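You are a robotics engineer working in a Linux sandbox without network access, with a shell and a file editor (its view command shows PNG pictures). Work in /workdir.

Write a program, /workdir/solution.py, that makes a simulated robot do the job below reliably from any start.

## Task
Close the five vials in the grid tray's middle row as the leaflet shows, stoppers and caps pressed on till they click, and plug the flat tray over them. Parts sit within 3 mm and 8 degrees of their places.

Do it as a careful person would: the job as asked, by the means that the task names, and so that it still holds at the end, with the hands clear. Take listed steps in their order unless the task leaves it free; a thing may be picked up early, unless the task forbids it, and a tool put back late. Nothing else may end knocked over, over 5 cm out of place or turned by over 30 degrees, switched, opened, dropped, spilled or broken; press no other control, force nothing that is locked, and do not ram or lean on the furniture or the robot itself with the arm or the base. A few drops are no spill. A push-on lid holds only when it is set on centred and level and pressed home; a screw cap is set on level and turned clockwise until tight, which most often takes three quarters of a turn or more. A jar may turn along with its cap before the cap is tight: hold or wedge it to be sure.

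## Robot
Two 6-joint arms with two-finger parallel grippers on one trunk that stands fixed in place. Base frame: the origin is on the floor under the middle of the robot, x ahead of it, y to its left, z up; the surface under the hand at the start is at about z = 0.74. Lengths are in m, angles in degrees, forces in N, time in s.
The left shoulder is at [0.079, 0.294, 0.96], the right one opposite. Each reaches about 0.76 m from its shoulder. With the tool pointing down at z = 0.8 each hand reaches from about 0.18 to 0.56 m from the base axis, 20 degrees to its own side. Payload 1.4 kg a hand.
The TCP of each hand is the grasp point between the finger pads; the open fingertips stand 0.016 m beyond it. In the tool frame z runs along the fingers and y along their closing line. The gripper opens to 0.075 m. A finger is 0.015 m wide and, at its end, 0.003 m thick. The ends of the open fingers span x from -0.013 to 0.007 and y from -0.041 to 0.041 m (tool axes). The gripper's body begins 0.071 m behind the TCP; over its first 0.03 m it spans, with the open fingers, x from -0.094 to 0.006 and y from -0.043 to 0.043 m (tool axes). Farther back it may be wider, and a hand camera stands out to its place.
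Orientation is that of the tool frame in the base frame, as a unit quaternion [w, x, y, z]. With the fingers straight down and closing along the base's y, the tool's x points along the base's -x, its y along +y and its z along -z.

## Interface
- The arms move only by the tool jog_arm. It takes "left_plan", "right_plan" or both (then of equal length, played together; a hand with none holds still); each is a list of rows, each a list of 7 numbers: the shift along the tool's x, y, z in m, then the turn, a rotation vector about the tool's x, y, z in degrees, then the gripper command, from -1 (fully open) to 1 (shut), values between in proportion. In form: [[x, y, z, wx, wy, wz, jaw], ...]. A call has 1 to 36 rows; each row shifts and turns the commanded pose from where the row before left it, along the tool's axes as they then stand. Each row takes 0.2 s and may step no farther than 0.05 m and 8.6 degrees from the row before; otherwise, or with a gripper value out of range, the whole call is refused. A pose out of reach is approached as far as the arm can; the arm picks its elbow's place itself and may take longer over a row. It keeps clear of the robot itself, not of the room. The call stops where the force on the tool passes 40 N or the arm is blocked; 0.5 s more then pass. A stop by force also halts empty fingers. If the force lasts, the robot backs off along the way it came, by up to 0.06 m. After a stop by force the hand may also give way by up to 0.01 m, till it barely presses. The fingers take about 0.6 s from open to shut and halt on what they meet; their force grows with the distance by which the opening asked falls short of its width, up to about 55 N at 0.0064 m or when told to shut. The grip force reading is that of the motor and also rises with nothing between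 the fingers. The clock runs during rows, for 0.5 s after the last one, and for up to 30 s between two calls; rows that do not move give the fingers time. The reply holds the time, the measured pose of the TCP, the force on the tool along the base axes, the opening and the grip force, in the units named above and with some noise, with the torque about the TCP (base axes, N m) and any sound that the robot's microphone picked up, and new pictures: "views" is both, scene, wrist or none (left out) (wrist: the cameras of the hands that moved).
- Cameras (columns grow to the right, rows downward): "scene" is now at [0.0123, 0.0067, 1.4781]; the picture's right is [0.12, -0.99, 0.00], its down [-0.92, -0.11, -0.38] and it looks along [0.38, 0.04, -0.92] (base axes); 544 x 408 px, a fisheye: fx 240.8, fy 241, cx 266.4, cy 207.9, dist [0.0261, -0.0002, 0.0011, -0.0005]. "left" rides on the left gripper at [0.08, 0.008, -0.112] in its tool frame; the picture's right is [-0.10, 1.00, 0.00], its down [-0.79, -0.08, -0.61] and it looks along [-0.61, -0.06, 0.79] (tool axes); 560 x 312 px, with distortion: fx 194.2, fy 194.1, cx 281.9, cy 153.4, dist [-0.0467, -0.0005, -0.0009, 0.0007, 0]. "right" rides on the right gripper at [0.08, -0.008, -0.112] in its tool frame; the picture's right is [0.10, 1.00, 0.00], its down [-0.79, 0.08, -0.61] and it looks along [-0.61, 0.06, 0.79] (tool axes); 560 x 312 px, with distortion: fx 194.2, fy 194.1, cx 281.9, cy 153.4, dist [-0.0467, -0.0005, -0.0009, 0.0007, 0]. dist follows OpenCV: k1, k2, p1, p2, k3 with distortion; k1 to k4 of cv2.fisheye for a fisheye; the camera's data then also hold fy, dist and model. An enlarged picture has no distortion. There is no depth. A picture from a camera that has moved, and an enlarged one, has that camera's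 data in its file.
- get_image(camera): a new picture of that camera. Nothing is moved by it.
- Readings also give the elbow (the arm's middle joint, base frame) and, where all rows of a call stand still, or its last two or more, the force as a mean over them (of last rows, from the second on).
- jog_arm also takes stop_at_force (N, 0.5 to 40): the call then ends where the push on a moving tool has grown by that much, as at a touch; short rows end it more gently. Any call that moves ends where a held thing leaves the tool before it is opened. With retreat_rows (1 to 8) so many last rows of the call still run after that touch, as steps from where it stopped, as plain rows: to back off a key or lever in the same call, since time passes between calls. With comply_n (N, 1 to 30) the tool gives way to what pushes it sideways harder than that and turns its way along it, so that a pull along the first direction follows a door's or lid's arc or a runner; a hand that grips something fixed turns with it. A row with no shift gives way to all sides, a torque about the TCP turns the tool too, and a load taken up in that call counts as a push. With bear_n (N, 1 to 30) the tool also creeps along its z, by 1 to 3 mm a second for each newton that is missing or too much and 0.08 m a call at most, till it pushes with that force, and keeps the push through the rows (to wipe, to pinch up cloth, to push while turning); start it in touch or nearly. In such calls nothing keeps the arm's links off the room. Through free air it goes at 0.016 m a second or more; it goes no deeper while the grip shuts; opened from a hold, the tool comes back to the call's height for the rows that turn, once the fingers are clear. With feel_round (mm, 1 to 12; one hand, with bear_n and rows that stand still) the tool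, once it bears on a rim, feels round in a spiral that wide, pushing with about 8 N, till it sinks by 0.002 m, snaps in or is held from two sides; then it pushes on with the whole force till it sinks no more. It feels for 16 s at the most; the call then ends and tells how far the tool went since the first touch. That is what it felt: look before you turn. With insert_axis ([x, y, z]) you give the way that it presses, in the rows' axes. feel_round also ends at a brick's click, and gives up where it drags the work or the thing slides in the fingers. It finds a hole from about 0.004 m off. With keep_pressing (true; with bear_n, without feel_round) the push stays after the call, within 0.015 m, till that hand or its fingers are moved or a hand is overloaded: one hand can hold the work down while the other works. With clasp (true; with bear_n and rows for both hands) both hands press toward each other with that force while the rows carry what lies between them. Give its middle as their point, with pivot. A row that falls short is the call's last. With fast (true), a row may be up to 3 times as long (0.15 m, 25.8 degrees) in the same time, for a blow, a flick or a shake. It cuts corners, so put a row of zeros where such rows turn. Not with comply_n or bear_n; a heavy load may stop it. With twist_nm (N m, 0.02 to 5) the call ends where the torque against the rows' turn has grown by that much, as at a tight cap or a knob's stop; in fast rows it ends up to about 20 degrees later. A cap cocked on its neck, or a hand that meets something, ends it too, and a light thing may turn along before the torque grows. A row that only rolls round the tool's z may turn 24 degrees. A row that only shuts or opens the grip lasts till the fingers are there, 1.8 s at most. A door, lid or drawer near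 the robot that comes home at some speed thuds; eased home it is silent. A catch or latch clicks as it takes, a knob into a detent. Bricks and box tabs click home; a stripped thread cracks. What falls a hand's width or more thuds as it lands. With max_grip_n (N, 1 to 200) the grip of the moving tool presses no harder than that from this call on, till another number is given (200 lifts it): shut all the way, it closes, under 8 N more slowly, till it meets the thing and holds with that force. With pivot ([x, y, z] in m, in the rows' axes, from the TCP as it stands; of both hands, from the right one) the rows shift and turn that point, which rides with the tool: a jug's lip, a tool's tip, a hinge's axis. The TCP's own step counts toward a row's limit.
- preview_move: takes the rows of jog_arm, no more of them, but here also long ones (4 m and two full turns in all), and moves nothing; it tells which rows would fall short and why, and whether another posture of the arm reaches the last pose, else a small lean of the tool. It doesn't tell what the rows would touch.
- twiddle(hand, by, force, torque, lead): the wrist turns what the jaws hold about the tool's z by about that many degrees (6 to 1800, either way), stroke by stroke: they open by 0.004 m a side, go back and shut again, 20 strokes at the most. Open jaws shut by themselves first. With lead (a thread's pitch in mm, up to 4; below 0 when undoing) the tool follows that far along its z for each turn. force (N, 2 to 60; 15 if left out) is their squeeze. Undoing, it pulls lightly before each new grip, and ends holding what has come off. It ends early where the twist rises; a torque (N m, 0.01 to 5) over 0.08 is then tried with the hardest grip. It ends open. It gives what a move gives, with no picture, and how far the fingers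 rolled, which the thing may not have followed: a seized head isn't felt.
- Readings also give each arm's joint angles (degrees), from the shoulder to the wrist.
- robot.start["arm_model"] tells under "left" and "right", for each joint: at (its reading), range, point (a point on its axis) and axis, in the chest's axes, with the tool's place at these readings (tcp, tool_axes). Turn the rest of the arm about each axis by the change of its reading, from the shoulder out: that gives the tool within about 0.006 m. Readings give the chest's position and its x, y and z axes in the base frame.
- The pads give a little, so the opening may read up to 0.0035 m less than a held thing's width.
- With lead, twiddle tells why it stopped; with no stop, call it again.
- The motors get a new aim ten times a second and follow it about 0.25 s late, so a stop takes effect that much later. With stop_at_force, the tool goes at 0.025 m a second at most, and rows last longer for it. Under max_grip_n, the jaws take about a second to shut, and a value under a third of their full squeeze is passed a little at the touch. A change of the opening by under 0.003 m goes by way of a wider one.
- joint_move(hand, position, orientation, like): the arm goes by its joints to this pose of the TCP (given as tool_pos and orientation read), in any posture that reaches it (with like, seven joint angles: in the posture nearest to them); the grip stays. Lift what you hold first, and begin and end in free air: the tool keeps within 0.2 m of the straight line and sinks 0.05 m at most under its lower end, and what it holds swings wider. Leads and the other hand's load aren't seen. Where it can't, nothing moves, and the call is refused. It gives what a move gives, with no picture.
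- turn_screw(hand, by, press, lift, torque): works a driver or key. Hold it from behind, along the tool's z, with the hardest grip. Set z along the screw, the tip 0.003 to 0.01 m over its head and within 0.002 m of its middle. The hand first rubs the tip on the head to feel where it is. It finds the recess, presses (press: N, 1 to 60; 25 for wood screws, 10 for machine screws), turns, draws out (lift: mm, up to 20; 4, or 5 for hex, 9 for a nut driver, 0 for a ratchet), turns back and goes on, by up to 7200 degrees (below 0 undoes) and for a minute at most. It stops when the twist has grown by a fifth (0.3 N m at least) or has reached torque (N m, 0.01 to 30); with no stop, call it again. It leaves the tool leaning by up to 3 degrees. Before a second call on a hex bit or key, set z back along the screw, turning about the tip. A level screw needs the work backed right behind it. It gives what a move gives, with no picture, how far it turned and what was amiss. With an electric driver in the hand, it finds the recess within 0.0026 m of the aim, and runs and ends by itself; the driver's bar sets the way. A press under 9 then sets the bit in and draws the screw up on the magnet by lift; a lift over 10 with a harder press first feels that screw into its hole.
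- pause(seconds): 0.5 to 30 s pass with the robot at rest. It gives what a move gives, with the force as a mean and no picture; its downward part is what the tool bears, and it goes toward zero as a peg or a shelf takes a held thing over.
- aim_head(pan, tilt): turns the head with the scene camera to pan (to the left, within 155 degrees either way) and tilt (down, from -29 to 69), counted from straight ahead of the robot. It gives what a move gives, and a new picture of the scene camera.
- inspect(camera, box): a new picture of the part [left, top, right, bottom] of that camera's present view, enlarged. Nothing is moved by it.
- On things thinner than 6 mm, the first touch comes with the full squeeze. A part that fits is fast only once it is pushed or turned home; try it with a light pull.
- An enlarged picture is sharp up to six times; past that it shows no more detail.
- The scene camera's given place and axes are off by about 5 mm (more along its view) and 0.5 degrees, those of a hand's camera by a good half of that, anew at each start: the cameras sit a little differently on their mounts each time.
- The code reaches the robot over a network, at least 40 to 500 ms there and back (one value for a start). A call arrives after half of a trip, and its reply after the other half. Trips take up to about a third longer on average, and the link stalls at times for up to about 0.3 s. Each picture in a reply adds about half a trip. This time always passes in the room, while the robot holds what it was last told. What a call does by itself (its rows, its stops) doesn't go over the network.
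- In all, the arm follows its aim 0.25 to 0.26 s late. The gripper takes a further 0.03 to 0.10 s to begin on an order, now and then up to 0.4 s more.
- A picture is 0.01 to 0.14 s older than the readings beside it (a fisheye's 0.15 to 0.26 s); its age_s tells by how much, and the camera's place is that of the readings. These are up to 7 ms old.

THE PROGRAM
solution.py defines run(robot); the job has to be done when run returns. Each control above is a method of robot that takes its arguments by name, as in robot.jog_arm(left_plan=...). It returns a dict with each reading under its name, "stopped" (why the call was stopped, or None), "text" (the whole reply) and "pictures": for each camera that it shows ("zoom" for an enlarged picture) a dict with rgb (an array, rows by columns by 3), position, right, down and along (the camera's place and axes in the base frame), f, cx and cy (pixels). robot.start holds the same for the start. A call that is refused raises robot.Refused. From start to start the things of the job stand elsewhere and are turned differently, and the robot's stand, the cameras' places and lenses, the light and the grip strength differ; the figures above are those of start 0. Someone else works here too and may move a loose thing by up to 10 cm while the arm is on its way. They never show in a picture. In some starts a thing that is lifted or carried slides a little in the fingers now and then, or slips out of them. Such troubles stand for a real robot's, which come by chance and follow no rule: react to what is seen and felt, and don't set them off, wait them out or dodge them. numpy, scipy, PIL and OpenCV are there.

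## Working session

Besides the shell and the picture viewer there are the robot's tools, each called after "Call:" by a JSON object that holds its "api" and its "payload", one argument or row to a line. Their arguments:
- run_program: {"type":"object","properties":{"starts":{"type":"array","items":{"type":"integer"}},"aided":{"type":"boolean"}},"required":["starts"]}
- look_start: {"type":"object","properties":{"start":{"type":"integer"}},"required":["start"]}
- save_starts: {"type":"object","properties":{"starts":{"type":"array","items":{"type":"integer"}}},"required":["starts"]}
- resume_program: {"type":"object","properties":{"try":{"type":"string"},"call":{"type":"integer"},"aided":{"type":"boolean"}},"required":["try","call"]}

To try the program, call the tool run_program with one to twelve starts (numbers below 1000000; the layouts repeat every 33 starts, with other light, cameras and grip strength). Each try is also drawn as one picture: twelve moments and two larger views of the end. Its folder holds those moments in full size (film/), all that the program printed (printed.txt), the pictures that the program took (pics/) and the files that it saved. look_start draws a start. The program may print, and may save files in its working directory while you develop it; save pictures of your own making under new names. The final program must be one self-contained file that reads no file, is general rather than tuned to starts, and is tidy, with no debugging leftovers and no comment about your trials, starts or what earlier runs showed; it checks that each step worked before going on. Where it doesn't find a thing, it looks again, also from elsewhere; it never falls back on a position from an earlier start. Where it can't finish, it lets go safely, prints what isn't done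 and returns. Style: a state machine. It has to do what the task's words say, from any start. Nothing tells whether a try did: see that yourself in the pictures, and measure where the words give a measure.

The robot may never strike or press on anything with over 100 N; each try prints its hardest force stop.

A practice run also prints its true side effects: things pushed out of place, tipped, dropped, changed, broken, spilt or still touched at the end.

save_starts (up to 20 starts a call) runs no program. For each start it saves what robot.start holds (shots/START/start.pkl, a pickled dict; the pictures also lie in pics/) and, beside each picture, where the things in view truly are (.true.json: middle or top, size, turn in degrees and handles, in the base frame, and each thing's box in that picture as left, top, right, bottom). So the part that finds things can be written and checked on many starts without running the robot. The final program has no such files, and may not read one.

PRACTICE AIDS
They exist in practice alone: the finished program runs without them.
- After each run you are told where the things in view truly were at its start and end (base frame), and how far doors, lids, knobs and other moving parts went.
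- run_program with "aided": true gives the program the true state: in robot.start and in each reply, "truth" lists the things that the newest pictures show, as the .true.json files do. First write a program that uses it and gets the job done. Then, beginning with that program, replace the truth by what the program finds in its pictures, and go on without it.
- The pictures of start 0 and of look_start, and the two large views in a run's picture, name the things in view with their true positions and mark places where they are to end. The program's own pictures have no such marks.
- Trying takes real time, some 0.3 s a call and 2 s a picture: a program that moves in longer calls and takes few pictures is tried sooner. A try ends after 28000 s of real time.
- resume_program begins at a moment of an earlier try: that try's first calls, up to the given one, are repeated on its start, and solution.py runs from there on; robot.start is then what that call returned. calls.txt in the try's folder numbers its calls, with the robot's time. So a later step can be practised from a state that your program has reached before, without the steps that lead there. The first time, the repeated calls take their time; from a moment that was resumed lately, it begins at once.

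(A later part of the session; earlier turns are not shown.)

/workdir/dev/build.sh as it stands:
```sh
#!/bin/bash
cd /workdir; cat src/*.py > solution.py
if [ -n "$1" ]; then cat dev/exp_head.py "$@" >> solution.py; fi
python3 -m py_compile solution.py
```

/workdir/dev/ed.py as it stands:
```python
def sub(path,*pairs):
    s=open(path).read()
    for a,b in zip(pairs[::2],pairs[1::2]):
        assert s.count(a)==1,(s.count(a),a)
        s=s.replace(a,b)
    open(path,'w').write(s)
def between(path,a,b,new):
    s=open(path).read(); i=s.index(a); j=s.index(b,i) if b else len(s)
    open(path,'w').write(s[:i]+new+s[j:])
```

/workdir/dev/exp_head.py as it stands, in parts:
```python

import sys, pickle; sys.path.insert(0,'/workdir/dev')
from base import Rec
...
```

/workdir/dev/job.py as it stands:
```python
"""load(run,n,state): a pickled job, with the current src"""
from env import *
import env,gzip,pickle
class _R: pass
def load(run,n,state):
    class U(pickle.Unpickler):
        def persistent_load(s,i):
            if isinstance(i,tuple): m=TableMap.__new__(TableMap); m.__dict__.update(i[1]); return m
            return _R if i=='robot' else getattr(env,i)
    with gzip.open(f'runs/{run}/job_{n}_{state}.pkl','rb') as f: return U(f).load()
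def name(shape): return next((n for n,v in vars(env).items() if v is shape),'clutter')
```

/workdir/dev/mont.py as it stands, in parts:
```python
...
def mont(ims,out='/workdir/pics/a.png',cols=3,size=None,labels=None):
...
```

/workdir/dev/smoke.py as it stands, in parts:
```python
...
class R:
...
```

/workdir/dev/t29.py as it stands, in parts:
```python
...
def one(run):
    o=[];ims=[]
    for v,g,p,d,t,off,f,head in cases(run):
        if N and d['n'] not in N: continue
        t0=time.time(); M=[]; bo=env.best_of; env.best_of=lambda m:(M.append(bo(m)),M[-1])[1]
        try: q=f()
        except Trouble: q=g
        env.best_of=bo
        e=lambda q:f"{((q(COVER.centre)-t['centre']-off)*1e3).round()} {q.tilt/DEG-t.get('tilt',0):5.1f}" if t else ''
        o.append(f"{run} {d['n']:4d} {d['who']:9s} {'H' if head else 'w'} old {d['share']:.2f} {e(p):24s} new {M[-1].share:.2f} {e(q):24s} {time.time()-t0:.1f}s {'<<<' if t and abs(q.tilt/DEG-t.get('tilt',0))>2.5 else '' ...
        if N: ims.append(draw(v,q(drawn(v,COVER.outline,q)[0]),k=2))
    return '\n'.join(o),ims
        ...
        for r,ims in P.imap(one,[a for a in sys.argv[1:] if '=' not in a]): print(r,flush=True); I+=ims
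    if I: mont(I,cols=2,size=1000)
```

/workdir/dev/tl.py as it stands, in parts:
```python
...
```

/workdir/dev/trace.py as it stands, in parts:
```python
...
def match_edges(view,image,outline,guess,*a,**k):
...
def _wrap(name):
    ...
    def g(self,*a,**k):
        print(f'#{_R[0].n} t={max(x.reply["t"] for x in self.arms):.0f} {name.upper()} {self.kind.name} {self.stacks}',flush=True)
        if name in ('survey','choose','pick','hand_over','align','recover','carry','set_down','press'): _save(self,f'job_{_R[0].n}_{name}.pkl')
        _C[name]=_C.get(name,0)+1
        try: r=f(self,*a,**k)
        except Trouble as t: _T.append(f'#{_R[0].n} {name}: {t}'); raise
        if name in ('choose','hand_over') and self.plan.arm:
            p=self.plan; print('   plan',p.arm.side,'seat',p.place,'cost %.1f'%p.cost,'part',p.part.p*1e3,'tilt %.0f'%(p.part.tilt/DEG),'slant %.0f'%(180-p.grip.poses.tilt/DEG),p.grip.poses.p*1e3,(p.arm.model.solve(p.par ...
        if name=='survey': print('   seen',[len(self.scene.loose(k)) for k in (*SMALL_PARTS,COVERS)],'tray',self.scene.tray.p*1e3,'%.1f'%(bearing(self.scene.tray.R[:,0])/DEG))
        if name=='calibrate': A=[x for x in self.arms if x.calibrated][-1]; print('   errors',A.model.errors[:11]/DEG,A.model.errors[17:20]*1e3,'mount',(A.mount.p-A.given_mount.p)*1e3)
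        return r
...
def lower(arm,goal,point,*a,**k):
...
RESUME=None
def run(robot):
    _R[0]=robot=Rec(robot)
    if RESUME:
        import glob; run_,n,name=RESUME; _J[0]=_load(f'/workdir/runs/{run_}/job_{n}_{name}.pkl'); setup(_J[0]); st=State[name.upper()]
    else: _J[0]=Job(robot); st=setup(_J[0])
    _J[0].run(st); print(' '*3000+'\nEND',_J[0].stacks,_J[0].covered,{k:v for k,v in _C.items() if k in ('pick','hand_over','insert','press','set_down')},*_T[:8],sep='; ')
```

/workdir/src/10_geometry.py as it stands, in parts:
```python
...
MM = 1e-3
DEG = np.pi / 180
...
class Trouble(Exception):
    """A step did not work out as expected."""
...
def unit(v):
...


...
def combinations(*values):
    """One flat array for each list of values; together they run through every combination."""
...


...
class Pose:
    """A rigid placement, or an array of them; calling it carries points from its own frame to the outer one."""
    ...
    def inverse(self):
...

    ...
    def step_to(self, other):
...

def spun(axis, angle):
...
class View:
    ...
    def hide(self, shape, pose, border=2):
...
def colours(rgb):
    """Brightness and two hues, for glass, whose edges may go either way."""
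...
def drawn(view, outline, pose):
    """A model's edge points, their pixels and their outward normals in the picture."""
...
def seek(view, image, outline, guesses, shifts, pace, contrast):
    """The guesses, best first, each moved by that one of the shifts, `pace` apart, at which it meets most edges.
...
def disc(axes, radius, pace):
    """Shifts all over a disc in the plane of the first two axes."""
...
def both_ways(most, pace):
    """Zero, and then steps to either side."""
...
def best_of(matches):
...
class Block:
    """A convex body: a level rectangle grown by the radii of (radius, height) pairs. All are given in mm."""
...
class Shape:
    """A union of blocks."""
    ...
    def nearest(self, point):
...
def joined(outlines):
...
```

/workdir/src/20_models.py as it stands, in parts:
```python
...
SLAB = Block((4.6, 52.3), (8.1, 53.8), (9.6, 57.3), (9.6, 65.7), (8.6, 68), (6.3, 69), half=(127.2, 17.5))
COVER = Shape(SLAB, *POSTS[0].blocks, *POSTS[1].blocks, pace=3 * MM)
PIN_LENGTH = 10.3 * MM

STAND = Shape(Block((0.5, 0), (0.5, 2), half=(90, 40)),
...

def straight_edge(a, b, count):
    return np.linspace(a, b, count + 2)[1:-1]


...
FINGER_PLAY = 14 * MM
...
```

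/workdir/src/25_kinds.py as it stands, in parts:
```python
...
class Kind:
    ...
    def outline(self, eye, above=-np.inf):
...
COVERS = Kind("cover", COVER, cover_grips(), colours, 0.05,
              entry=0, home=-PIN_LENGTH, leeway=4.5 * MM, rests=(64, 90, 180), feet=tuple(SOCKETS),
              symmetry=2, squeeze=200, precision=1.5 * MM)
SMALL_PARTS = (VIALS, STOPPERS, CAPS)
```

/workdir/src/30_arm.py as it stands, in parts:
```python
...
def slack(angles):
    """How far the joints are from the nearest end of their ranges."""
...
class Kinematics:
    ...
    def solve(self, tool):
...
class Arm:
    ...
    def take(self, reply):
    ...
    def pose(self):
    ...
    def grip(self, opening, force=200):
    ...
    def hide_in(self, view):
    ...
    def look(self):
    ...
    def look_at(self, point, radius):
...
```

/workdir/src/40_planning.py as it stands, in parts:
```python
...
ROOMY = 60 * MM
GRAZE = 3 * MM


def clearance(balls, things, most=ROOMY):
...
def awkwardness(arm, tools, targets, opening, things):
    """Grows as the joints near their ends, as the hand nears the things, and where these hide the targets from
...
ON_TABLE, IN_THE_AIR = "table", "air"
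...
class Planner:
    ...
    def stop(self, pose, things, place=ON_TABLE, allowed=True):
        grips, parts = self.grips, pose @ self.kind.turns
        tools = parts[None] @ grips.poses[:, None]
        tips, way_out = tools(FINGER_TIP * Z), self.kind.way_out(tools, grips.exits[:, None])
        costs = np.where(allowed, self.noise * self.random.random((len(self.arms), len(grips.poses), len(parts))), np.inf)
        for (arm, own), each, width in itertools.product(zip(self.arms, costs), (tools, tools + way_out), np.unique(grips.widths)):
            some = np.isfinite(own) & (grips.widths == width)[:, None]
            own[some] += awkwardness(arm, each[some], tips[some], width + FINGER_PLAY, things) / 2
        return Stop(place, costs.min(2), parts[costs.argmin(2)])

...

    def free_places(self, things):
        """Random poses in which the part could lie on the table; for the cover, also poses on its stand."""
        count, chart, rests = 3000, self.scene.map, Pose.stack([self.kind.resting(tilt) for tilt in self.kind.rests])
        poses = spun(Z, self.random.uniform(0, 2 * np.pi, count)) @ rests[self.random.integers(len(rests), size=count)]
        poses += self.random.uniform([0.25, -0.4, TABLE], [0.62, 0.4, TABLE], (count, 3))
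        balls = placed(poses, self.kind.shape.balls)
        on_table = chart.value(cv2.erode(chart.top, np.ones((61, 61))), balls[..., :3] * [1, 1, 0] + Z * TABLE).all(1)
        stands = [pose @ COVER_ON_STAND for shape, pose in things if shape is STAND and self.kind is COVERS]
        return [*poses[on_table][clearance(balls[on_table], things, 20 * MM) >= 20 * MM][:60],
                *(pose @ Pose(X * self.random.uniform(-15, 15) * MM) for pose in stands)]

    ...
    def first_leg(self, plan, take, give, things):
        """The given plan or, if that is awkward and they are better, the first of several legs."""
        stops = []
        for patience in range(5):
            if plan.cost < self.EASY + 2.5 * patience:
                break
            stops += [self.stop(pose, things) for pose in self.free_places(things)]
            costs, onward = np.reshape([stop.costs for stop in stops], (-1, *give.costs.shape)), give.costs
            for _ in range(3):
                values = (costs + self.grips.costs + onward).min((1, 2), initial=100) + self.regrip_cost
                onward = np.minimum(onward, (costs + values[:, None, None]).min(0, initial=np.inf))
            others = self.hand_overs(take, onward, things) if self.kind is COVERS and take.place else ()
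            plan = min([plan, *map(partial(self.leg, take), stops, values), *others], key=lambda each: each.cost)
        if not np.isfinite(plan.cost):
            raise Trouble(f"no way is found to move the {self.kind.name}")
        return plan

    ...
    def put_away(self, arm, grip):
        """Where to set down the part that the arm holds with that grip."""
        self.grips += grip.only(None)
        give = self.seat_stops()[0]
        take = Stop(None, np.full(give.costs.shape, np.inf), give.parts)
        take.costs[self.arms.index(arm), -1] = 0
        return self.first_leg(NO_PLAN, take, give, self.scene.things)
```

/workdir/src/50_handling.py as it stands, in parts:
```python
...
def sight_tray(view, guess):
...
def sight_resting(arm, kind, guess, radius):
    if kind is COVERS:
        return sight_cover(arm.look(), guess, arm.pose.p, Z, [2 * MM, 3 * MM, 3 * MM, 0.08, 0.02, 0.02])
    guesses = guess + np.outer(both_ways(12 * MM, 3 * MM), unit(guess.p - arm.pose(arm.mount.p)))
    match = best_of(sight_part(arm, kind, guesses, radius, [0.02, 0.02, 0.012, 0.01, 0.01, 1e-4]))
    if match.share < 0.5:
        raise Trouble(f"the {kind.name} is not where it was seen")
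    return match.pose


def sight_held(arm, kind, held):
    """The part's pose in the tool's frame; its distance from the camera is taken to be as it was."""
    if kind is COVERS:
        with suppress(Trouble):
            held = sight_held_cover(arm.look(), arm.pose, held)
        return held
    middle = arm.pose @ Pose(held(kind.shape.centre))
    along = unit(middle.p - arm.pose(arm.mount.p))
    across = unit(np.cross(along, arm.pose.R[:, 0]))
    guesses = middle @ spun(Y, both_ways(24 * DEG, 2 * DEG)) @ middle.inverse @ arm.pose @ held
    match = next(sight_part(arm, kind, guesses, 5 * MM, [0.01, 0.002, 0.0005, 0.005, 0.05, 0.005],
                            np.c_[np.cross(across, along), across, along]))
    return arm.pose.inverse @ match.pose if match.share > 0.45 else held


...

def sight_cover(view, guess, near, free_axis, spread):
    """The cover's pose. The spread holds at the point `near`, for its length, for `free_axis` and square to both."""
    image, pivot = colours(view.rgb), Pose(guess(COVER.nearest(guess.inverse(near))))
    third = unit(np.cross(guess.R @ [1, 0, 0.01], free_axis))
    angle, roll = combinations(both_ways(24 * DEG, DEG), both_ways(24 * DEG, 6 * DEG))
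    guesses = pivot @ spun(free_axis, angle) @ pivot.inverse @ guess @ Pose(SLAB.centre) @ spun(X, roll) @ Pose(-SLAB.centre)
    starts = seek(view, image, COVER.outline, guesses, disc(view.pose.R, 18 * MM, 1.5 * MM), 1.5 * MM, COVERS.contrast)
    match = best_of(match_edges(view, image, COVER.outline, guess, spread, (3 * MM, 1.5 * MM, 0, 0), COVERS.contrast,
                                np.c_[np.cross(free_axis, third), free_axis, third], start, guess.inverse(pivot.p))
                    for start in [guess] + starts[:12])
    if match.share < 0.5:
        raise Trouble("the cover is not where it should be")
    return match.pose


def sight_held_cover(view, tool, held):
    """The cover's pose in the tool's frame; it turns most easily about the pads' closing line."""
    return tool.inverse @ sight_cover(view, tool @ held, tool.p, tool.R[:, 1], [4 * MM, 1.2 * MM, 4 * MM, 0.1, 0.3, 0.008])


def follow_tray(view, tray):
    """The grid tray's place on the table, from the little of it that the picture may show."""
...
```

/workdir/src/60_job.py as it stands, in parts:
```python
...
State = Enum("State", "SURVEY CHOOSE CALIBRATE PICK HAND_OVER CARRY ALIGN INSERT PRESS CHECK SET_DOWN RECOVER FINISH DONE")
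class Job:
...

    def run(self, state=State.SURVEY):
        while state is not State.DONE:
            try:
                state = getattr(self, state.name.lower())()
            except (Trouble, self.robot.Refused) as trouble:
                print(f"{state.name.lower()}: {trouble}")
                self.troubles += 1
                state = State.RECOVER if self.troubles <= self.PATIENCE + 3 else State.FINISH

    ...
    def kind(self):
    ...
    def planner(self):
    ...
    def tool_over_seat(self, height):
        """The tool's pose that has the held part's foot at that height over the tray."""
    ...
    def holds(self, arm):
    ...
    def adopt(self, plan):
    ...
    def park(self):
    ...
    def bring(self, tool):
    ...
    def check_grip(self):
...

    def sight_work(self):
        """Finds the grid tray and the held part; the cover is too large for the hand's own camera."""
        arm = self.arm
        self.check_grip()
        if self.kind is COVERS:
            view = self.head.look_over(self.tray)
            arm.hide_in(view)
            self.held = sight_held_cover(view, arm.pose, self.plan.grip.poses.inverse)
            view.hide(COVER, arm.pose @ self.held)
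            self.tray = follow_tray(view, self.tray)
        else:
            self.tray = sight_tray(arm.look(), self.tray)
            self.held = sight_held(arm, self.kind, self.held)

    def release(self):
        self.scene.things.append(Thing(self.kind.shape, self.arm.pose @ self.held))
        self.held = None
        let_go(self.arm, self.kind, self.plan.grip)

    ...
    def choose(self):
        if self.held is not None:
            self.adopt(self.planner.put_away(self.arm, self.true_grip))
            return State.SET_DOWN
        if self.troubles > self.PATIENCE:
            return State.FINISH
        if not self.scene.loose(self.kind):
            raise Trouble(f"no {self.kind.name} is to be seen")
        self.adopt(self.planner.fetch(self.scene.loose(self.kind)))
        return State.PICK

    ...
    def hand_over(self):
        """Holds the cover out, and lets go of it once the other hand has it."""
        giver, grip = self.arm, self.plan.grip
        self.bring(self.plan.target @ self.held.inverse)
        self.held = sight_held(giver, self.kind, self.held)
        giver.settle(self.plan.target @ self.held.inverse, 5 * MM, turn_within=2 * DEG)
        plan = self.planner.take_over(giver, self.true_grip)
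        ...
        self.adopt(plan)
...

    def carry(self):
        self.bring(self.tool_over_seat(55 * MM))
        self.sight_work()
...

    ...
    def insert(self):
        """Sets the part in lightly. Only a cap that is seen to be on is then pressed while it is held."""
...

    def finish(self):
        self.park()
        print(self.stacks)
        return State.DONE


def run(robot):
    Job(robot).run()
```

```bash
cd /workdir && export OMP_NUM_THREADS=1 OPENBLAS_NUM_THREADS=1
python3 - <<'EOF'
import sys; sys.path.insert(0,'/workdir/dev')
from ed import *
sub('src/20_models.py','''PIN_LENGTH = 10.3 * MM
''','''HOLLOW = Shape(Block((4, 66.2), (4, 66.4), half=(126, 16.6)), pace=4 * MM)
PIN_LENGTH = 10.3 * MM
''','''def straight_edge(''','''def hollow_cover_outline(eye):
    """The silhouette and, from above, the edge of the hollow."""
    return joined([shape.outline(eye) for shape in (COVER, HOLLOW) if shape is COVER or eye[2] > COVER.height + 20 * MM])


def straight_edge(''')
between('src/50_handling.py','def sight_cover(','def sight_held_cover','''def sight_cover(view, guess, near, free_axis, spread):
    """The cover's pose. The spread holds at the point `near`, for its length, for `free_axis` and square to both."""
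    image, pivot = colours(view.rgb), Pose(guess(COVER.nearest(guess.inverse(near))))
    third = unit(np.cross(guess.R @ [1, 0, 0.01], free_axis))
    angle, roll = combinations(both_ways(24 * DEG, DEG), both_ways(24 * DEG, 4 * DEG))
    rolled = guess @ Pose(SLAB.centre) @ spun(X, roll) @ Pose(-SLAB.centre)
    starts = seek(view, image, hollow_cover_outline, pivot @ spun(free_axis, angle) @ pivot.inverse @ rolled,
                  disc(view.pose.R, 18 * MM, 1.5 * MM), 1.5 * MM, COVERS.contrast)
    match = best_of(match_edges(view, image, hollow_cover_outline, guess, spread, (3 * MM, 1.5 * MM, 0, 0), COVERS.contrast,
                                np.c_[np.cross(free_axis, third), free_axis, third], start, guess.inverse(pivot.p))
                    for start in [guess] + starts[:12])
    if match.share < 0.5:
        raise Trouble("the cover is not where it should be")
    return match.pose


''')
sub('dev/t29.py','drawn(v,COVER.outline,q)','drawn(v,hollow_cover_outline,q)','mont(I,cols=2,size=1000)','mont(I,cols=2,size=700)')
EOF
python3 dev/t29.py 023_start3 023_start0 023_start8 023_start9 023_start10 022_start1 022_start6 022_start16 | cut -c5- | tr -s ' '
```

```text
start3 65 pick w old 0.99 [-2. -2. -2.] 0.4 new 0.98 [-1. -3. -1.] 0.5 4.7s 
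start3 74 hand_over w old 0.93 [-3. -1. -7.] -9.7 new 0.87 [ 1. -1. 1.] 0.6 4.7s 
start3 81 hand_over w old 0.86 [-3. -1. -8.] -10.7 new 0.69 [-3. -2. -6.] -7.9 5.1s <<<
start3 93 carry H old 0.52 [-5. 1. -4.] -8.0 new 0.79 [ 2. 0. -1.] 0.8 4.5s 
start3 95 align H old 0.88 [-3. -0. 1.] -9.0 new 0.93 [ 0. 0. -0.] -0.2 4.3s 
start3 103 align H old 0.88 [-4. -0. 0.] -7.3 new 0.92 [-0. 0. -1.] -0.2 4.3s 
start3 118 insert H old 0.94 [-0. 0. -1.] -1.5 new 0.94 [ 0. 0. -1.] -0.8 4.3s 
start3 134 set_down w old 0.88 [ 4. -0. 3.] -0.4 new 0.89 [ 4. -0. 3.] -0.5 4.4s 
start3 167 pick w old 0.98 [ 3. -1. -2.] 0.9 new 0.90 [ 3. -1. -1.] 1.0 5.0s 
start3 179 hand_over w old 0.80 [2. 2. 0.] -0.1 new 0.78 [2. 2. 0.] -0.3 4.5s 
start3 182 hand_over w old 0.82 [-1. 0. 1.] -0.4 new 0.81 [ 3. 1. -3.] 2.0 5.0s 
start0 62 pick w old 0.92 [-2. 1. -1.] -0.5 new 0.92 [-2. 1. -1.] -0.4 4.5s 
start0 72 hand_over w old 0.76 [0. 3. 1.] -0.9 new 0.73 [0. 2. 1.] -0.9 4.1s 
start0 75 hand_over w old 0.84 [ 4. -3. -4.] -3.1 new 0.62 [ 5. -2. -5.] -5.7 4.2s <<<
start0 88 carry H old 0.69 [ 2. -1. -1.] -0.8 new 0.68 [ 1. -1. -1.] 0.4 4.0s 
start0 90 align H old 0.93 [ 0. -0. -1.] 1.3 new 0.87 [ 0. -0. -0.] 1.2 4.0s 
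start0 97 align H old 0.92 [ 0. -1. 0.] -0.9 new 0.92 [-0. -0. 0.] -0.8 4.0s 
start0 112 insert H old 0.89 [ 0. -1. -1.] -0.2 new 0.91 [ 0. -1. -1.] -0.4 3.9s 
start0 117 check H old 0.93 [-0. -0. 1.] 0.6 new 0.91 [-1. -0. 2.] 0.6 4.1s 
start8 63 pick w old 0.91 [ 1. 0. -2.] -0.4 new 0.91 [ 1. -0. -2.] -0.4 4.7s 
start8 76 hand_over w old 0.49 [ 2. -1. 0.] -1.8 new 0.53 [ -2. 8. -14.] -5.8 4.3s <<<
start8 80 hand_over w old 0.95 [ 1. -2. -1.] -0.2 new 0.94 [ 1. -2. -1.] -0.5 5.0s 
start8 93 carry H old 0.88 [-0. -1. -0.] 1.3 new 0.76 [-0. -1. 0.] 0.9 4.4s 
start8 95 align H old 0.87 [-1. -0. 1.] -0.3 new 0.80 [-1. -0. 1.] -0.8 4.5s 
start8 98 align H old 0.78 [-1. -1. 1.] -1.6 new 0.83 [-1. -1. 2.] -1.3 4.6s 
start8 115 insert H old 0.93 [-2. -0. -0.] -1.8 new 0.88 [-2. -0. 0.] -1.2 4.4s 
start8 120 check H old 0.89 [-1. -0. 1.] 1.5 new 0.75 [-1. -0. 1.] 1.1 4.4s 
start9 62 pick w old 0.98 [-5. -2. -2.] 0.6 new 0.98 [-5. -2. -2.] 0.6 4.7s 
start9 72 hand_over w old 0.84 [2. 0. 0.] 0.2 new 0.83 [ 2. -0. -0.] -0.9 4.7s 
start9 77 hand_over w old 0.69 [-0. -0. -4.] -1.7 new 0.71 [ 0. -1. -3.] -1.7 4.6s 
start9 89 carry H old 0.72 [-1. 0. 1.] 0.8 new 0.71 [-1. 0. 1.] 0.7 4.2s 
start9 91 align H old 0.93 [-1. 1. 2.] -0.7 new 0.90 [-1. 1. 1.] -0.6 4.3s 
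start9 99 align H old 0.86 [-2. 1. 2.] -0.3 new 0.88 [-2. 1. 1.] -0.3 4.3s 
start9 112 insert H old 0.91 [-2. 0. 2.] -0.7 new 0.92 [-2. 0. 1.] -0.6 4.4s 
start9 117 check H old 0.90 [-1. 0. 2.] 0.5 new 0.90 [-0. -0. 1.] 0.4 4.2s 
start10 65 pick w old 0.99 [ 1. -1. 1.] 0.3 new 0.91 [ 1. -0. 1.] 1.0 4.8s 
start10 72 hand_over w old 0.77 [-0. 1. -3.] -1.9 new 0.59 [-0. -1. -3.] -5.8 4.0s <<<
start10 76 hand_over w old 0.81 [-1. -2. -2.] -1.4 new 0.81 [-1. -2. -2.] -1.7 5.1s 
start10 89 carry H old 0.81 [ 0. -0. -1.] 0.9 new 0.83 [-0. -0. 0.] 0.6 4.4s 
start10 91 align H old 0.91 [-1. 0. 0.] 0.2 new 0.77 [-1. 0. 1.] -0.5 4.4s 
start10 98 align H old 0.93 [-2. -0. 1.] -1.6 new 0.84 [-2. -0. 1.] -1.3 4.2s 
start10 122 insert H old 0.91 [ 0. 0. -1.] -1.0 new 0.92 [ 0. 0. -1.] -0.4 4.2s 
start10 127 check H old 0.87 [-0. 0. 0.] 1.3 new 0.88 [-0. 0. 1.] 0.7 4.3s 
start1 37 pick w old 0.94 [-1. -0. -1.] -0.2 new 0.93 [-1. -0. -1.] -0.1 5.0s 
start1 45 set_down w old 0.91 [-1. 0. -0.] 0.7 new 0.84 [ -6. 10. -15.] 1.8 4.6s 
start1 71 pick w old 0.97 [-0. -1. -1.] 0.3 new 0.97 [-0. -1. -0.] 0.4 4.8s 
start1 82 carry H old 0.82 [-2. -0. 0.] 2.8 new 0.73 [-1. -0. 1.] 1.2 4.1s 
start1 84 align H old 0.97 [-1. -0. 1.] -1.5 new 0.96 [-1. -0. 1.] -1.1 4.3s 
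start1 89 align H old 0.94 [-1. -0. 2.] -0.7 new 0.93 [-1. -0. 2.] -0.5 4.3s 
start1 100 insert H old 0.93 [-1. -0. 1.] -0.7 new 0.94 [-1. 0. 1.] -0.7 4.2s 
start1 103 align H old 0.95 [-1. -0. 2.] -0.4 new 0.93 [-1. -0. 2.] -0.7 4.1s 
start1 109 align H old 0.94 [-1. 0. 1.] -0.7 new 0.95 [-1. -0. 1.] -0.8 4.0s 
start1 122 insert H old 0.92 [-1. 0. 1.] -0.8 new 0.93 [-1. -0. 1.] -0.8 4.2s 
start1 125 align H old 0.94 [-2. 0. 1.] -0.5 new 0.93 [-2. 0. 1.] -0.6 4.1s 
start1 132 align H old 0.95 [-2. 0. 1.] -0.6 new 0.93 [-2. 0. 1.] -0.9 4.0s 
start1 149 insert H old 0.92 [-0. -0. 0.] -0.3 new 0.93 [-0. -0. 1.] -0.5 3.9s 
start1 154 check H old 0.94 [-0. -0. 1.] -0.8 new 0.95 [-0. -0. 1.] -0.7 4.1s 
start1 179 check H old 0.92 [-1. -0. 1.] 0.6 new 0.93 [-1. -0. 1.] 0.7 4.3s 
start6 38 pick w old 0.83 [ 0. -3. 4.] 0.1 new 0.83 [ 1. -2. 4.] 0.8 4.6s 
start6 55 carry H old 0.80 [ 1. 1. -0.] -0.5 new 0.84 [ 1. 0. -0.] -0.5 4.3s 
start6 57 align H old 0.91 [-1. -0. -0.] 0.2 new 0.88 [-0. -0. -0.] -0.3 4.2s 
start6 60 align H old 0.91 [-1. 0. -0.] -1.9 new 0.89 [-1. 0. -0.] -1.6 4.2s 
start6 75 insert H old 0.95 [ 0. -0. 0.] 0.1 new 0.94 [ 1. -0. -0.] -0.2 4.0s 
start6 80 check H old 0.92 [-0. 0. 1.] 0.8 new 0.91 [-0. -0. 2.] 0.4 4.0s 
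start16 38 pick w old 0.96 [-0. 1. -2.] 0.2 new 0.97 [ 0. 1. -2.] 0.1 4.7s 
start16 49 set_down w old 0.91 [-0. 2. -2.] 0.3 new 0.82 [-0. -2. -0.] 0.0 4.3s 
start16 77 pick w old 0.99 [-2. 1. -1.] 0.5 new 0.99 [-2. 1. -1.] 0.6 4.7s 
start16 94 carry H old 0.83 [-1. -0. -0.] 1.6 new 0.85 [-1. -0. 0.] 1.4 4.3s 
start16 96 align H old 0.87 [-1. 1. -1.] -1.6 new 0.84 [-1. 1. -1.] -1.8 4.3s 
start16 100 align H old 0.89 [-2. 0. -0.] -1.7 new 0.87 [-2. -0. -0.] -1.3 4.4s 
start16 117 insert H old 0.91 [-0. 0. -0.] -1.2 new 0.91 [-0. 0. 0.] -0.8 4.2s 
start16 122 check H old 0.87 [-1. 0. 1.] 1.3 new 0.87 [-1. 0. 1.] 0.8 4.3s 
```

```bash
cd /workdir && export OMP_NUM_THREADS=1 OPENBLAS_NUM_THREADS=1
python3 - <<'EOF'
import sys; sys.path.insert(0,'/workdir/dev')
from ed import *
sub('src/50_handling.py',
"combinations(both_ways(24 * DEG, DEG), both_ways(24 * DEG, 4 * DEG))","combinations(both_ways(min(3 * spread[4], 24 * DEG), DEG), both_ways(3 * spread[3], 4 * DEG))",
"[2 * MM, 3 * MM, 3 * MM, 0.08, 0.02, 0.02]","[2 * MM, 3 * MM, 3 * MM, 0.04, 0.02, 0.02]",
"[4 * MM, 1.2 * MM, 4 * MM, 0.1, 0.3, 0.008]","[4 * MM, 1.2 * MM, 4 * MM, 0.14, 0.3, 0.008]")
EOF
python3 dev/t29.py 023_start0 023_start3 023_start9 023_start10 n=75,182,77,76| cut -c5- | tr -s ' '
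```

```text
start0 75 hand_over w old 0.84 [ 4. -3. -4.] -3.1 new 0.58 [ 2. -3. -3.] -0.9 0.4s 
start3 182 hand_over w old 0.82 [-1. 0. 1.] -0.4 new 0.83 [ 3. 1. -3.] 1.4 0.5s 
start9 77 hand_over w old 0.69 [-0. -0. -4.] -1.7 new 0.74 [ 0. -1. -2.] -2.0 0.4s 
start10 76 hand_over w old 0.81 [-1. -2. -2.] -1.4 new 0.81 [-1. -2. -2.] -1.9 0.4s 
```

View /workdir/pics/a.png

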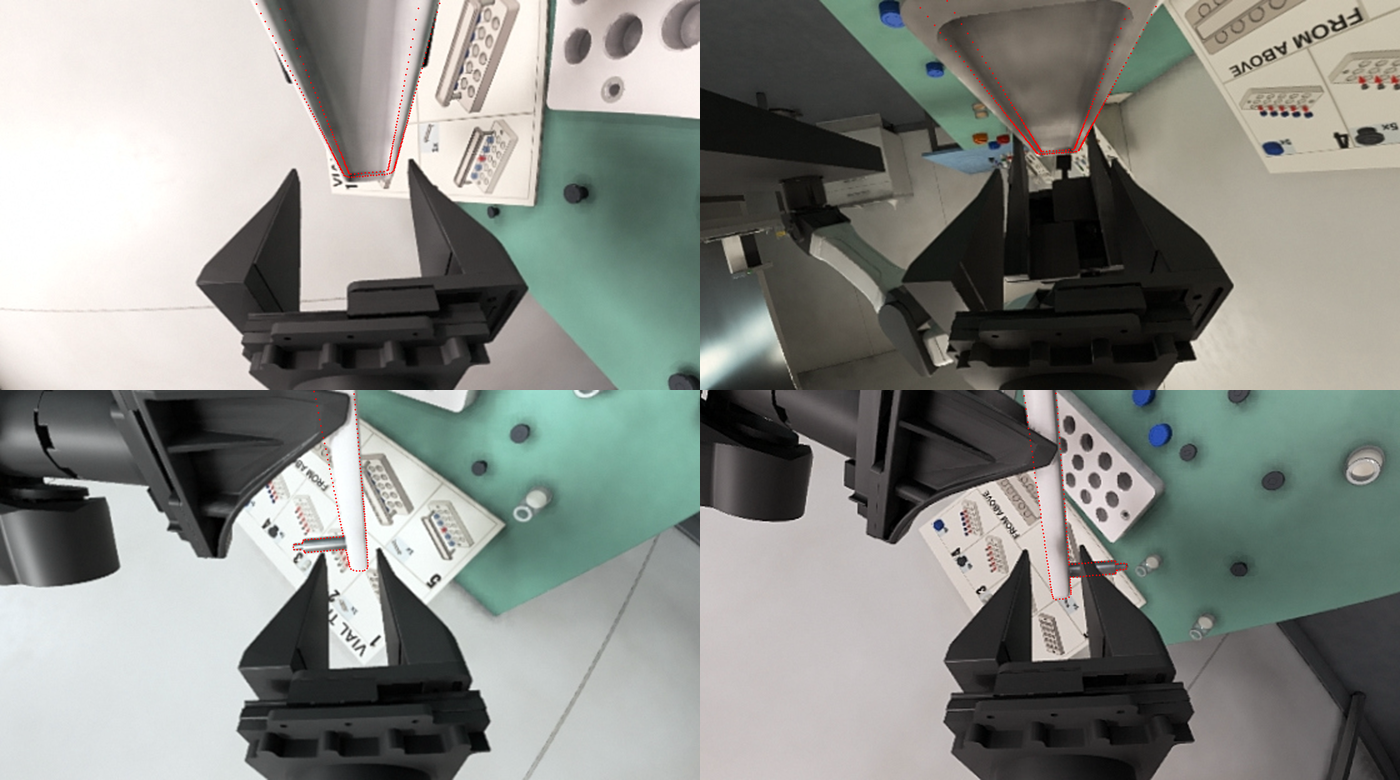

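```bash
cd /workdir && cat > dev/t28.py <<'EOF'
from job import *
j=load('023_start3',191,'carry'); a=j.arm
print(j.held.inverse.step_to(j.plan.grip.poses)*np.r_[[1e3]*3,[1/DEG]*3])
for h in (-10,0,15,30,45,55): print(h,a.model.solve(j.tool_over_seat(h*MM))/DEG,a.model.solve(j.plan.target@j.plan.grip.poses+Z*(h+10)*MM)/DEG)
EOF
python3 dev/t28.py; python3 - <<'EOF'
import pickle
s=pickle.load(open('/workdir/shots/3/start.pkl','rb')); print(s['arm_model']['left']['range'], s['arm_model']['left']['at'])
EOF
```

```text
[-0.4 -0.  -0.9 -0.2  0.1  0.4]
-10 [ -8.4  69.8 -50.8  56.5 -54.7  75.6] [ -8.4  69.4 -49.8  55.5 -54.6  74.9]
0 [ -8.4  69.4 -52.3  58.4 -54.7  75.6] [ -8.4  68.9 -51.2  57.3 -54.6  74.9]
15 [ -8.4  69.  -55.1  61.5 -54.7  75.6] [ -8.4  68.5 -53.8  60.4 -54.6  74.9]
30 [ -8.4  69.2 -58.9  65.1 -54.7  75.6] [ -8.4  68.6 -57.3  63.8 -54.6  74.9]
45 [ -8.4  70.4 -64.6  69.7 -54.7  75.6] [ -8.4  69.4 -62.3  68.  -54.6  74.9]
55 [ -8.4  73.  -72.2  74.6 -54.7  75.6] [ -8.4  70.9 -67.7  71.9 -54.6  74.9]
[[-148.0, 173.0], [-88.0, 118.0], [0.0, 0.0], [2.0, 175.0], [-88.0, 88.0], [2.0, 178.0], [-118.0, 118.0]] [7.35, 1.87, 0.0, 106.56, 71.15, 89.6, 6.9]
```

```bash
cd /workdir && export OMP_NUM_THREADS=1 OPENBLAS_NUM_THREADS=1
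python3 - <<'EOF'
import sys; sys.path.insert(0,'/workdir/dev')
from ed import *
sub('src/40_planning.py',
"GRAZE = 3 * MM\n","GRAZE = 3 * MM\nHOVER = 55 * MM\n",
"""        for (arm, own), each, width in itertools.product(zip(self.arms, costs), (tools, tools + way_out), np.unique(grips.widths)):
            some = np.isfinite(own) & (grips.widths == width)[:, None]
            own[some] += awkwardness(arm, each[some], tips[some], width + FINGER_PLAY, things) / 2
""","""        lifted = tools + Z * {ON_TABLE: 40 * MM, IN_THE_AIR: 0}.get(place, HOVER - self.kind.home)
        for arm, own in zip(self.arms, costs):
            own[slack(arm.model.solve(lifted)) < -2 * DEG] = np.inf
            for each, width in itertools.product((tools, tools + way_out), np.unique(grips.widths)):
                some = np.isfinite(own) & (grips.widths == width)[:, None]
                own[some] += awkwardness(arm, each[some], tips[some], width + FINGER_PLAY, things) / 2
""",
"def free_places(self, things):","def free_places(self, things, tilts):",
"for tilt in self.kind.rests])","for tilt in tilts])",
"""            stops += [self.stop(pose, things) for pose in self.free_places(things)]
""","""            tilts = self.kind.rests + (0,) * bool(patience > 1 and np.isinf(plan.cost))
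            stops += [self.stop(pose, things) for pose in self.free_places(things, tilts)]
""",
"if self.kind is COVERS and take.place else ()","if self.kind is COVERS else ()",
'''"""Where to set down the part that the arm holds with that grip."""''','''"""The way to a new grip on the part that the arm holds."""''')
sub('src/50_handling.py','''    if kind is COVERS:
        with suppress(Trouble):
            held = sight_held_cover(arm.look(), arm.pose, held)
        return held
''','')
between('src/60_job.py','    def sight_work(','    def release(','''    def sight_load(self):
        """Finds the part in the fingers. The cover is too large for the hand's camera; the head's picture is given back."""
        arm = self.arm
        self.check_grip()
        if self.kind in SMALL_PARTS:
            self.held = sight_held(arm, self.kind, self.held)
            return None
        view = self.head.look_at(arm.pose(self.held(COVER.centre)), 0.18)
        arm.hide_in(view)
        self.held = sight_held_cover(view, arm.pose, self.plan.grip.poses.inverse)
        view.hide(COVER, arm.pose @ self.held)
        return view

    def sight_work(self):
        view = self.sight_load()
        self.tray = follow_tray(view, self.tray) if view else sight_tray(self.arm.look(), self.tray)

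''')
sub('src/60_job.py',
"""            self.adopt(self.planner.put_away(self.arm, self.true_grip))
            return State.SET_DOWN
""","""            self.adopt(self.planner.put_away(self.arm, self.true_grip))
            return self.onward
""",
"""        self.held = sight_held(giver, self.kind, self.held)
""","""        with suppress(Trouble):
            self.sight_load()
""",
"""        self.held = sight_held(arm, self.kind, self.held)
        self.bring(""","""        with suppress(Trouble):
            self.sight_load()
        self.bring(""",
"self.tool_over_seat(55 * MM)","self.tool_over_seat(HOVER)")
sub('dev/trace.py',"        except Trouble as t: _T.append(f'#{_R[0].n} {name}: {t}'); raise","""        except Exception as t:
            _T.append(f'#{_R[0].n} {name}: {t!r}'[:110].replace('Trouble',''))
            if not isinstance(t,Trouble): import traceback; traceback.print_exc(file=sys.stdout)
            raise""")
EOF
time python3 dev/t11.py sc runs/005_start3 runs/005_start10 runs/005_start14 runs/005_start16
```

```text
005_start3 tray [610.3  69. ]
    vial l4:1.5/30 l2:1.7/35 l0:1.9/42 l3:2.3/42 l1:2.4/45 2.2
    stopper l4:0.4/35 r0:0.7/42 l3:0.7/35 l2:0.8/40 l1:1.0/42 1.9
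    cap l4:0.4/35 l3:0.7/35 r0:0.7/42 l2:0.8/40 l1:1.0/42 1.9
    r 9.5 3->81 air width -12 [0 57 -22 13 38 -38] [27 35 43 -70 50 -90] 18s 23
    l 5.3 81->0 2 rim 66 [-25 26 -11 61 -18 33] [-42 73 -1 -72 64 -89] 0s 31
005_start10 tray [634.  -71.5]
    vial r0:1.6/35 r2:1.7/40 l4:1.8/42 r1:2.2/45 l3:3.2/55 1.6
    stopper l4:0.8/45 r0:0.6/42 r1:0.9/40 r3:1.1/45 r2:1.1/42 1.9
    cap r0:0.7/42 l4:0.9/45 r1:1.3/40 r2:1.5/48 r3:1.6/45 1.7
    r 8.3 2->73 air width -27 [-2 30 44 -47 -10 5] [25 48 12 -45 58 60] 10s 32
    l 3.3 73->0 2 rim -22 [-20 23 1 44 6 -77] [-43 77 -14 -65 57 -90] 0s 24
005_start14 tray [597.6 -17.4]
    vial r0:1.5/30 l4:1.6/35 l2:1.8/40 r1:2.2/45 l3:2.3/45 2.1
    stopper r0:0.4/35 l4:0.4/40 r1:0.8/42 l3:0.8/40 r2:0.9/40 2.3
    cap r0:0.4/35 l4:0.4/40 r1:0.7/42 l3:0.9/40 r2:3.8/40 1.6
    l 4.0 2->0 2 rim 23 [-47 82 -20 -63 -37 92] [-48 78 -15 -64 48 90] 0s 30
005_start16 tray [646.7   5.5]
    vial l4:1.7/40 r0:1.8/42 l2:2.1/48 l3:2.5/45 r1:2.5/48 1.8
    stopper l4:0.6/42 r0:1.0/45 l3:1.2/48 r1:1.3/48 l2:2.0/50 1.6
    cap l4:0.7/45 r0:1.2/45 l3:1.3/45 r1:1.7/45 l2:2.1/50 1.4
    r 7.3 90->0 2 rim -99 [14 65 -46 50 -8 22] [47 84 -31 -54 -61 89] 7s 37
real	0m39.923s
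user	1m3.838s
sys	0m1.977s
```

```bash
cd /workdir && export OMP_NUM_THREADS=1 OPENBLAS_NUM_THREADS=1
python3 - <<'EOF'
import sys; sys.path.insert(0,'/workdir/dev')
from ed import *
sub('src/60_job.py',
"            except (Trouble, self.robot.Refused) as trouble:","            except Exception as trouble:",
"""        if self.troubles > self.PATIENCE:
            return State.FINISH
        if not self.scene""","""        if self.troubles > self.PATIENCE:
            return State.FINISH
        if not  self.scene""".replace('not  ','not '))
between('src/60_job.py','    def finish(','\n\ndef run(robot)','''    def finish(self):
        """Leaves the hands empty and clear, and tells what is not done."""
        with suppress(Exception):
            while self.held is not None and self.regrips < 3 * self.PATIENCE:
                self.step(self.choose())
        with suppress(Exception):
            self.park()
        missing = [f"the {kind.name} of place {seat + 1}"
                   for seat, count in enumerate(self.stacks) for kind in SMALL_PARTS[count:]]
        print("The job is done." if self.covered else "Not fitted: " + ", ".join(missing + ["the cover"]))
        return State.DONE
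''')
sub('src/60_job.py',"                state = getattr(self, state.name.lower())()\n","                state = self.step(state)\n",
"    def run(self, state=State.SURVEY):","""    def step(self, state):
        return getattr(self, state.name.lower())()

    def run(self, state=State.SURVEY):""")
EOF
dev/build.sh dev/trace.py && python3 dev/smoke.py 023_start0 40 | tail -4
```

```text
#25 t=81 SURVEY vial [0 0 0 0 0]
smoke ok
[-0.2 -0.3 -1.8 -5.2  2.6 -0.1] 6.7M	.
```

Call:
{"api": "run_program", "payload": {
  "starts": [6,8,9,11,12,13,15,17,18,19],
  "aided": true
}}

```text
start 6: the program ran to its end; ended at 1552 s after 1108 calls; force stops 0; side effects: none; picture: runs/024_start6/film.png
truly, at the start (base frame, m): long white grid tray middle [0.591, 0.09, 0.754], turned -87.0 degrees; powder vial middle [0.612, 0.31, 0.764], turned 156.0 degrees; powder vial middle [0.551, 0.329, 0.764], turned 94.0 degrees; powder vial middle [0.369, 0.322, 0.764], turned 137.0 degrees; powder vial middle [0.556, 0.274, 0.764], turned 27.0 degrees; powder vial middle [0.466, 0.169, 0.764], turned -49.0 degrees; flat white cover tray middle [0.58, -0.142, 0.779], turned -172.0 degrees; long grey stopper middle [0.504, 0.419, 0.746], turned 134.0 degrees; blue vial cap middle [0.455, 0.101, 0.747], turned 129.0 degrees; long grey stopper middle [0.406, 0.223, 0.746], turned 143.0 degrees; blue vial cap middle [0.324, 0.153, 0.747], turned -120.0 degrees; long grey stopper middle [0.429, 0.298, 0.746], turned 117.0 degrees; blue vial cap middle [0.471, 0.002, 0.747], turned 81.0 degrees; long grey stopper middle [0.403, 0.149, 0.746], turned 156.0 degrees; blue vial cap middle [0.358, -0.115, 0.747], turned 43.0 degrees; long grey stopper middle [0.396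, -0.049, 0.746], turned 50.0 degrees
truly, at the end (base frame, m): long white grid tray middle [0.592, 0.09, 0.754], turned -87.0 degrees; powder vial middle [0.597, 0.002, 0.776], turned 159.0 degrees; powder vial middle [0.592, 0.089, 0.776], turned 0.0 degrees; powder vial middle [0.595, 0.045, 0.776], turned 13.0 degrees; powder vial middle [0.59, 0.134, 0.776], turned -53.0 degrees; powder vial middle [0.587, 0.177, 0.776], turned -147.0 degrees; flat white cover tray middle [0.592, 0.09, 0.791], turned -87.0 degrees; blue vial cap middle [0.59, 0.134, 0.8], turned 33.0 degrees; blue vial cap middle [0.587, 0.177, 0.8], turned 123.0 degrees; blue vial cap middle [0.592, 0.089, 0.8], turned 23.0 degrees; blue vial cap middle [0.595, 0.045, 0.8], turned 6.0 degrees; blue vial cap middle [0.597, 0.002, 0.8], turned -156.0 degrees; agar dish middle [0.425, -0.445, 0.746], turned 90.0 degrees; agar dish middle [0.425, -0.375, 0.746], turned 90.0 degrees; agar dish middle [0.5, -0.48, 0.746], turned 90.0 degrees; agar dish middle [0.5, -0.41, 0.746], turned 90.0 degrees
                                                                                                                                                                                                                                                                                                                                                                                                                                                                                                                                                                                                                                                                                                                                                                                                                                                                                                                                                                                                                                                                                                                                                                                                                                                                                                                                                            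                                                                                                                                                                                                                                                                                                                                                                                                                                                                                                                                                                                                                                                                                                                                                                                                                                                                                                                                                                                                                                                                                                   
END; [3 3 3 3 3]; True; {'pick': 17, 'insert': 23, 'press': 5, 'hand_over': 1}; #509 pick: ('the stopper is not where it was seen')

start 8: the program ran to its end; ended at 1343 s after 1083 calls; force stops 0; side effects: none; picture: runs/024_start8/film.png
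truly, at the start (base frame, m): long white grid tray middle [0.607, 0.071, 0.754], turned -90.0 degrees; powder vial middle [0.524, 0.388, 0.764], turned 69.0 degrees; powder vial middle [0.35, 0.247, 0.764], turned 56.0 degrees; powder vial middle [0.539, 0.248, 0.764], turned -124.0 degrees; powder vial middle [0.419, 0.302, 0.764], turned 27.0 degrees; powder vial middle [0.34, 0.11, 0.764], turned -13.0 degrees; flat white cover tray middle [0.677, -0.104, 0.774], turned 2.0 degrees; long grey stopper middle [0.644, 0.378, 0.746], turned 2.0 degrees; blue vial cap middle [0.403, 0.002, 0.747], turned 53.0 degrees; long grey stopper middle [0.511, 0.13, 0.746], turned 36.0 degrees; blue vial cap middle [0.481, -0.029, 0.747], turned -159.0 degrees; long grey stopper middle [0.447, 0.216, 0.746], turned 148.0 degrees; blue vial cap middle [0.448, -0.236, 0.747], turned -129.0 degrees; long grey stopper middle [0.55, 0.323, 0.746], turned -21.0 degrees; blue vial cap middle [0.425, -0.098, 0.747], turned 146.0 degrees; long grey stopper middle [0.495, 0.206, 0.746], turned -83.0 degrees
truly, at the end (base frame, m): long white grid tray middle [0.608, 0.071, 0.754], turned -90.0 degrees; powder vial middle [0.609, 0.026, 0.776], turned -11.0 degrees; powder vial middle [0.609, -0.017, 0.776], turned 37.0 degrees; powder vial middle [0.608, 0.114, 0.776], turned -99.0 degrees; powder vial middle [0.608, 0.158, 0.776], turned -97.0 degrees; powder vial middle [0.609, 0.07, 0.776], turned 88.0 degrees; flat white cover tray middle [0.608, 0.071, 0.791], turned -90.0 degrees; blue vial cap middle [0.608, 0.114, 0.8], turned -7.0 degrees; blue vial cap middle [0.609, 0.07, 0.8], turned 161.0 degrees; blue vial cap middle [0.609, -0.017, 0.8], turned -29.0 degrees;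 blue vial cap middle [0.609, 0.026, 0.8], turned 116.0 degrees; blue vial cap middle [0.608, 0.158, 0.8], turned -142.0 degrees; agar dish middle [0.425, -0.445, 0.746], turned 90.0 degrees; agar dish middle [0.425, -0.375, 0.746], turned 90.0 degrees; agar dish middle [0.5, -0.48, 0.746], turned 90.0 degrees; agar dish middle [0.5, -0.41, 0.746], turned 90.0 degrees
                                                                                                                                                                                                                                                                                                                                                                                                                                                                                                                                                                                                                                                                                                                                                                                                                                                                                                                                                                                                                                                                                                                                                                                                                                                                                                                                                                                                                                                                                                                                                                                                                                                                                                                                                                                                                                                                                                                                                                                                                                                                                                             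                                                                                                                                                                                                                                                                                                                                                                                                       
END; [3 3 3 3 3]; True; {'pick': 16, 'insert': 22, 'press': 5, 'hand_over': 1}

start 9: the program ran to its end; ended at 1306 s after 1034 calls; force stops 0; side effects: none; picture: runs/024_start9/film.png
truly, at the start (base frame, m): long white grid tray middle [0.514, -0.08, 0.754], turned 101.0 degrees; powder vial middle [0.449, 0.241, 0.764], turned 29.0 degrees; powder vial middle [0.595, 0.191, 0.764], turned 101.0 degrees; powder vial middle [0.356, 0.048, 0.764], turned -42.0 degrees; powder vial middle [0.473, 0.158, 0.764], turned 20.0 degrees; powder vial middle [0.348, -0.006, 0.764], turned -130.0 degrees; flat white cover tray middle [0.48, -0.452, 0.781], turned 10.0 degrees; blue vial cap middle [0.319, 0.223, 0.747], turned 2.0 degrees; long grey stopper middle [0.352, 0.143, 0.746], turned 36.0 degrees; blue vial cap middle [0.377, -0.147, 0.747], turned 94.0 degrees; blue vial cap middle [0.304, -0.236, 0.747], turned 60.0 degrees; long grey stopper middle [0.356, -0.075, 0.746], turned 29.0 degrees; blue vial cap middle [0.285, -0.065, 0.747], turned 2.0 degrees; long grey stopper middle [0.287, 0.022, 0.746], turned 58.0 degrees; blue vial cap middle [0.272, -0.116, 0.747], turned -129.0 degrees; agar dish middle [0.375, -0.525, 0.746], turned 90.0 degrees
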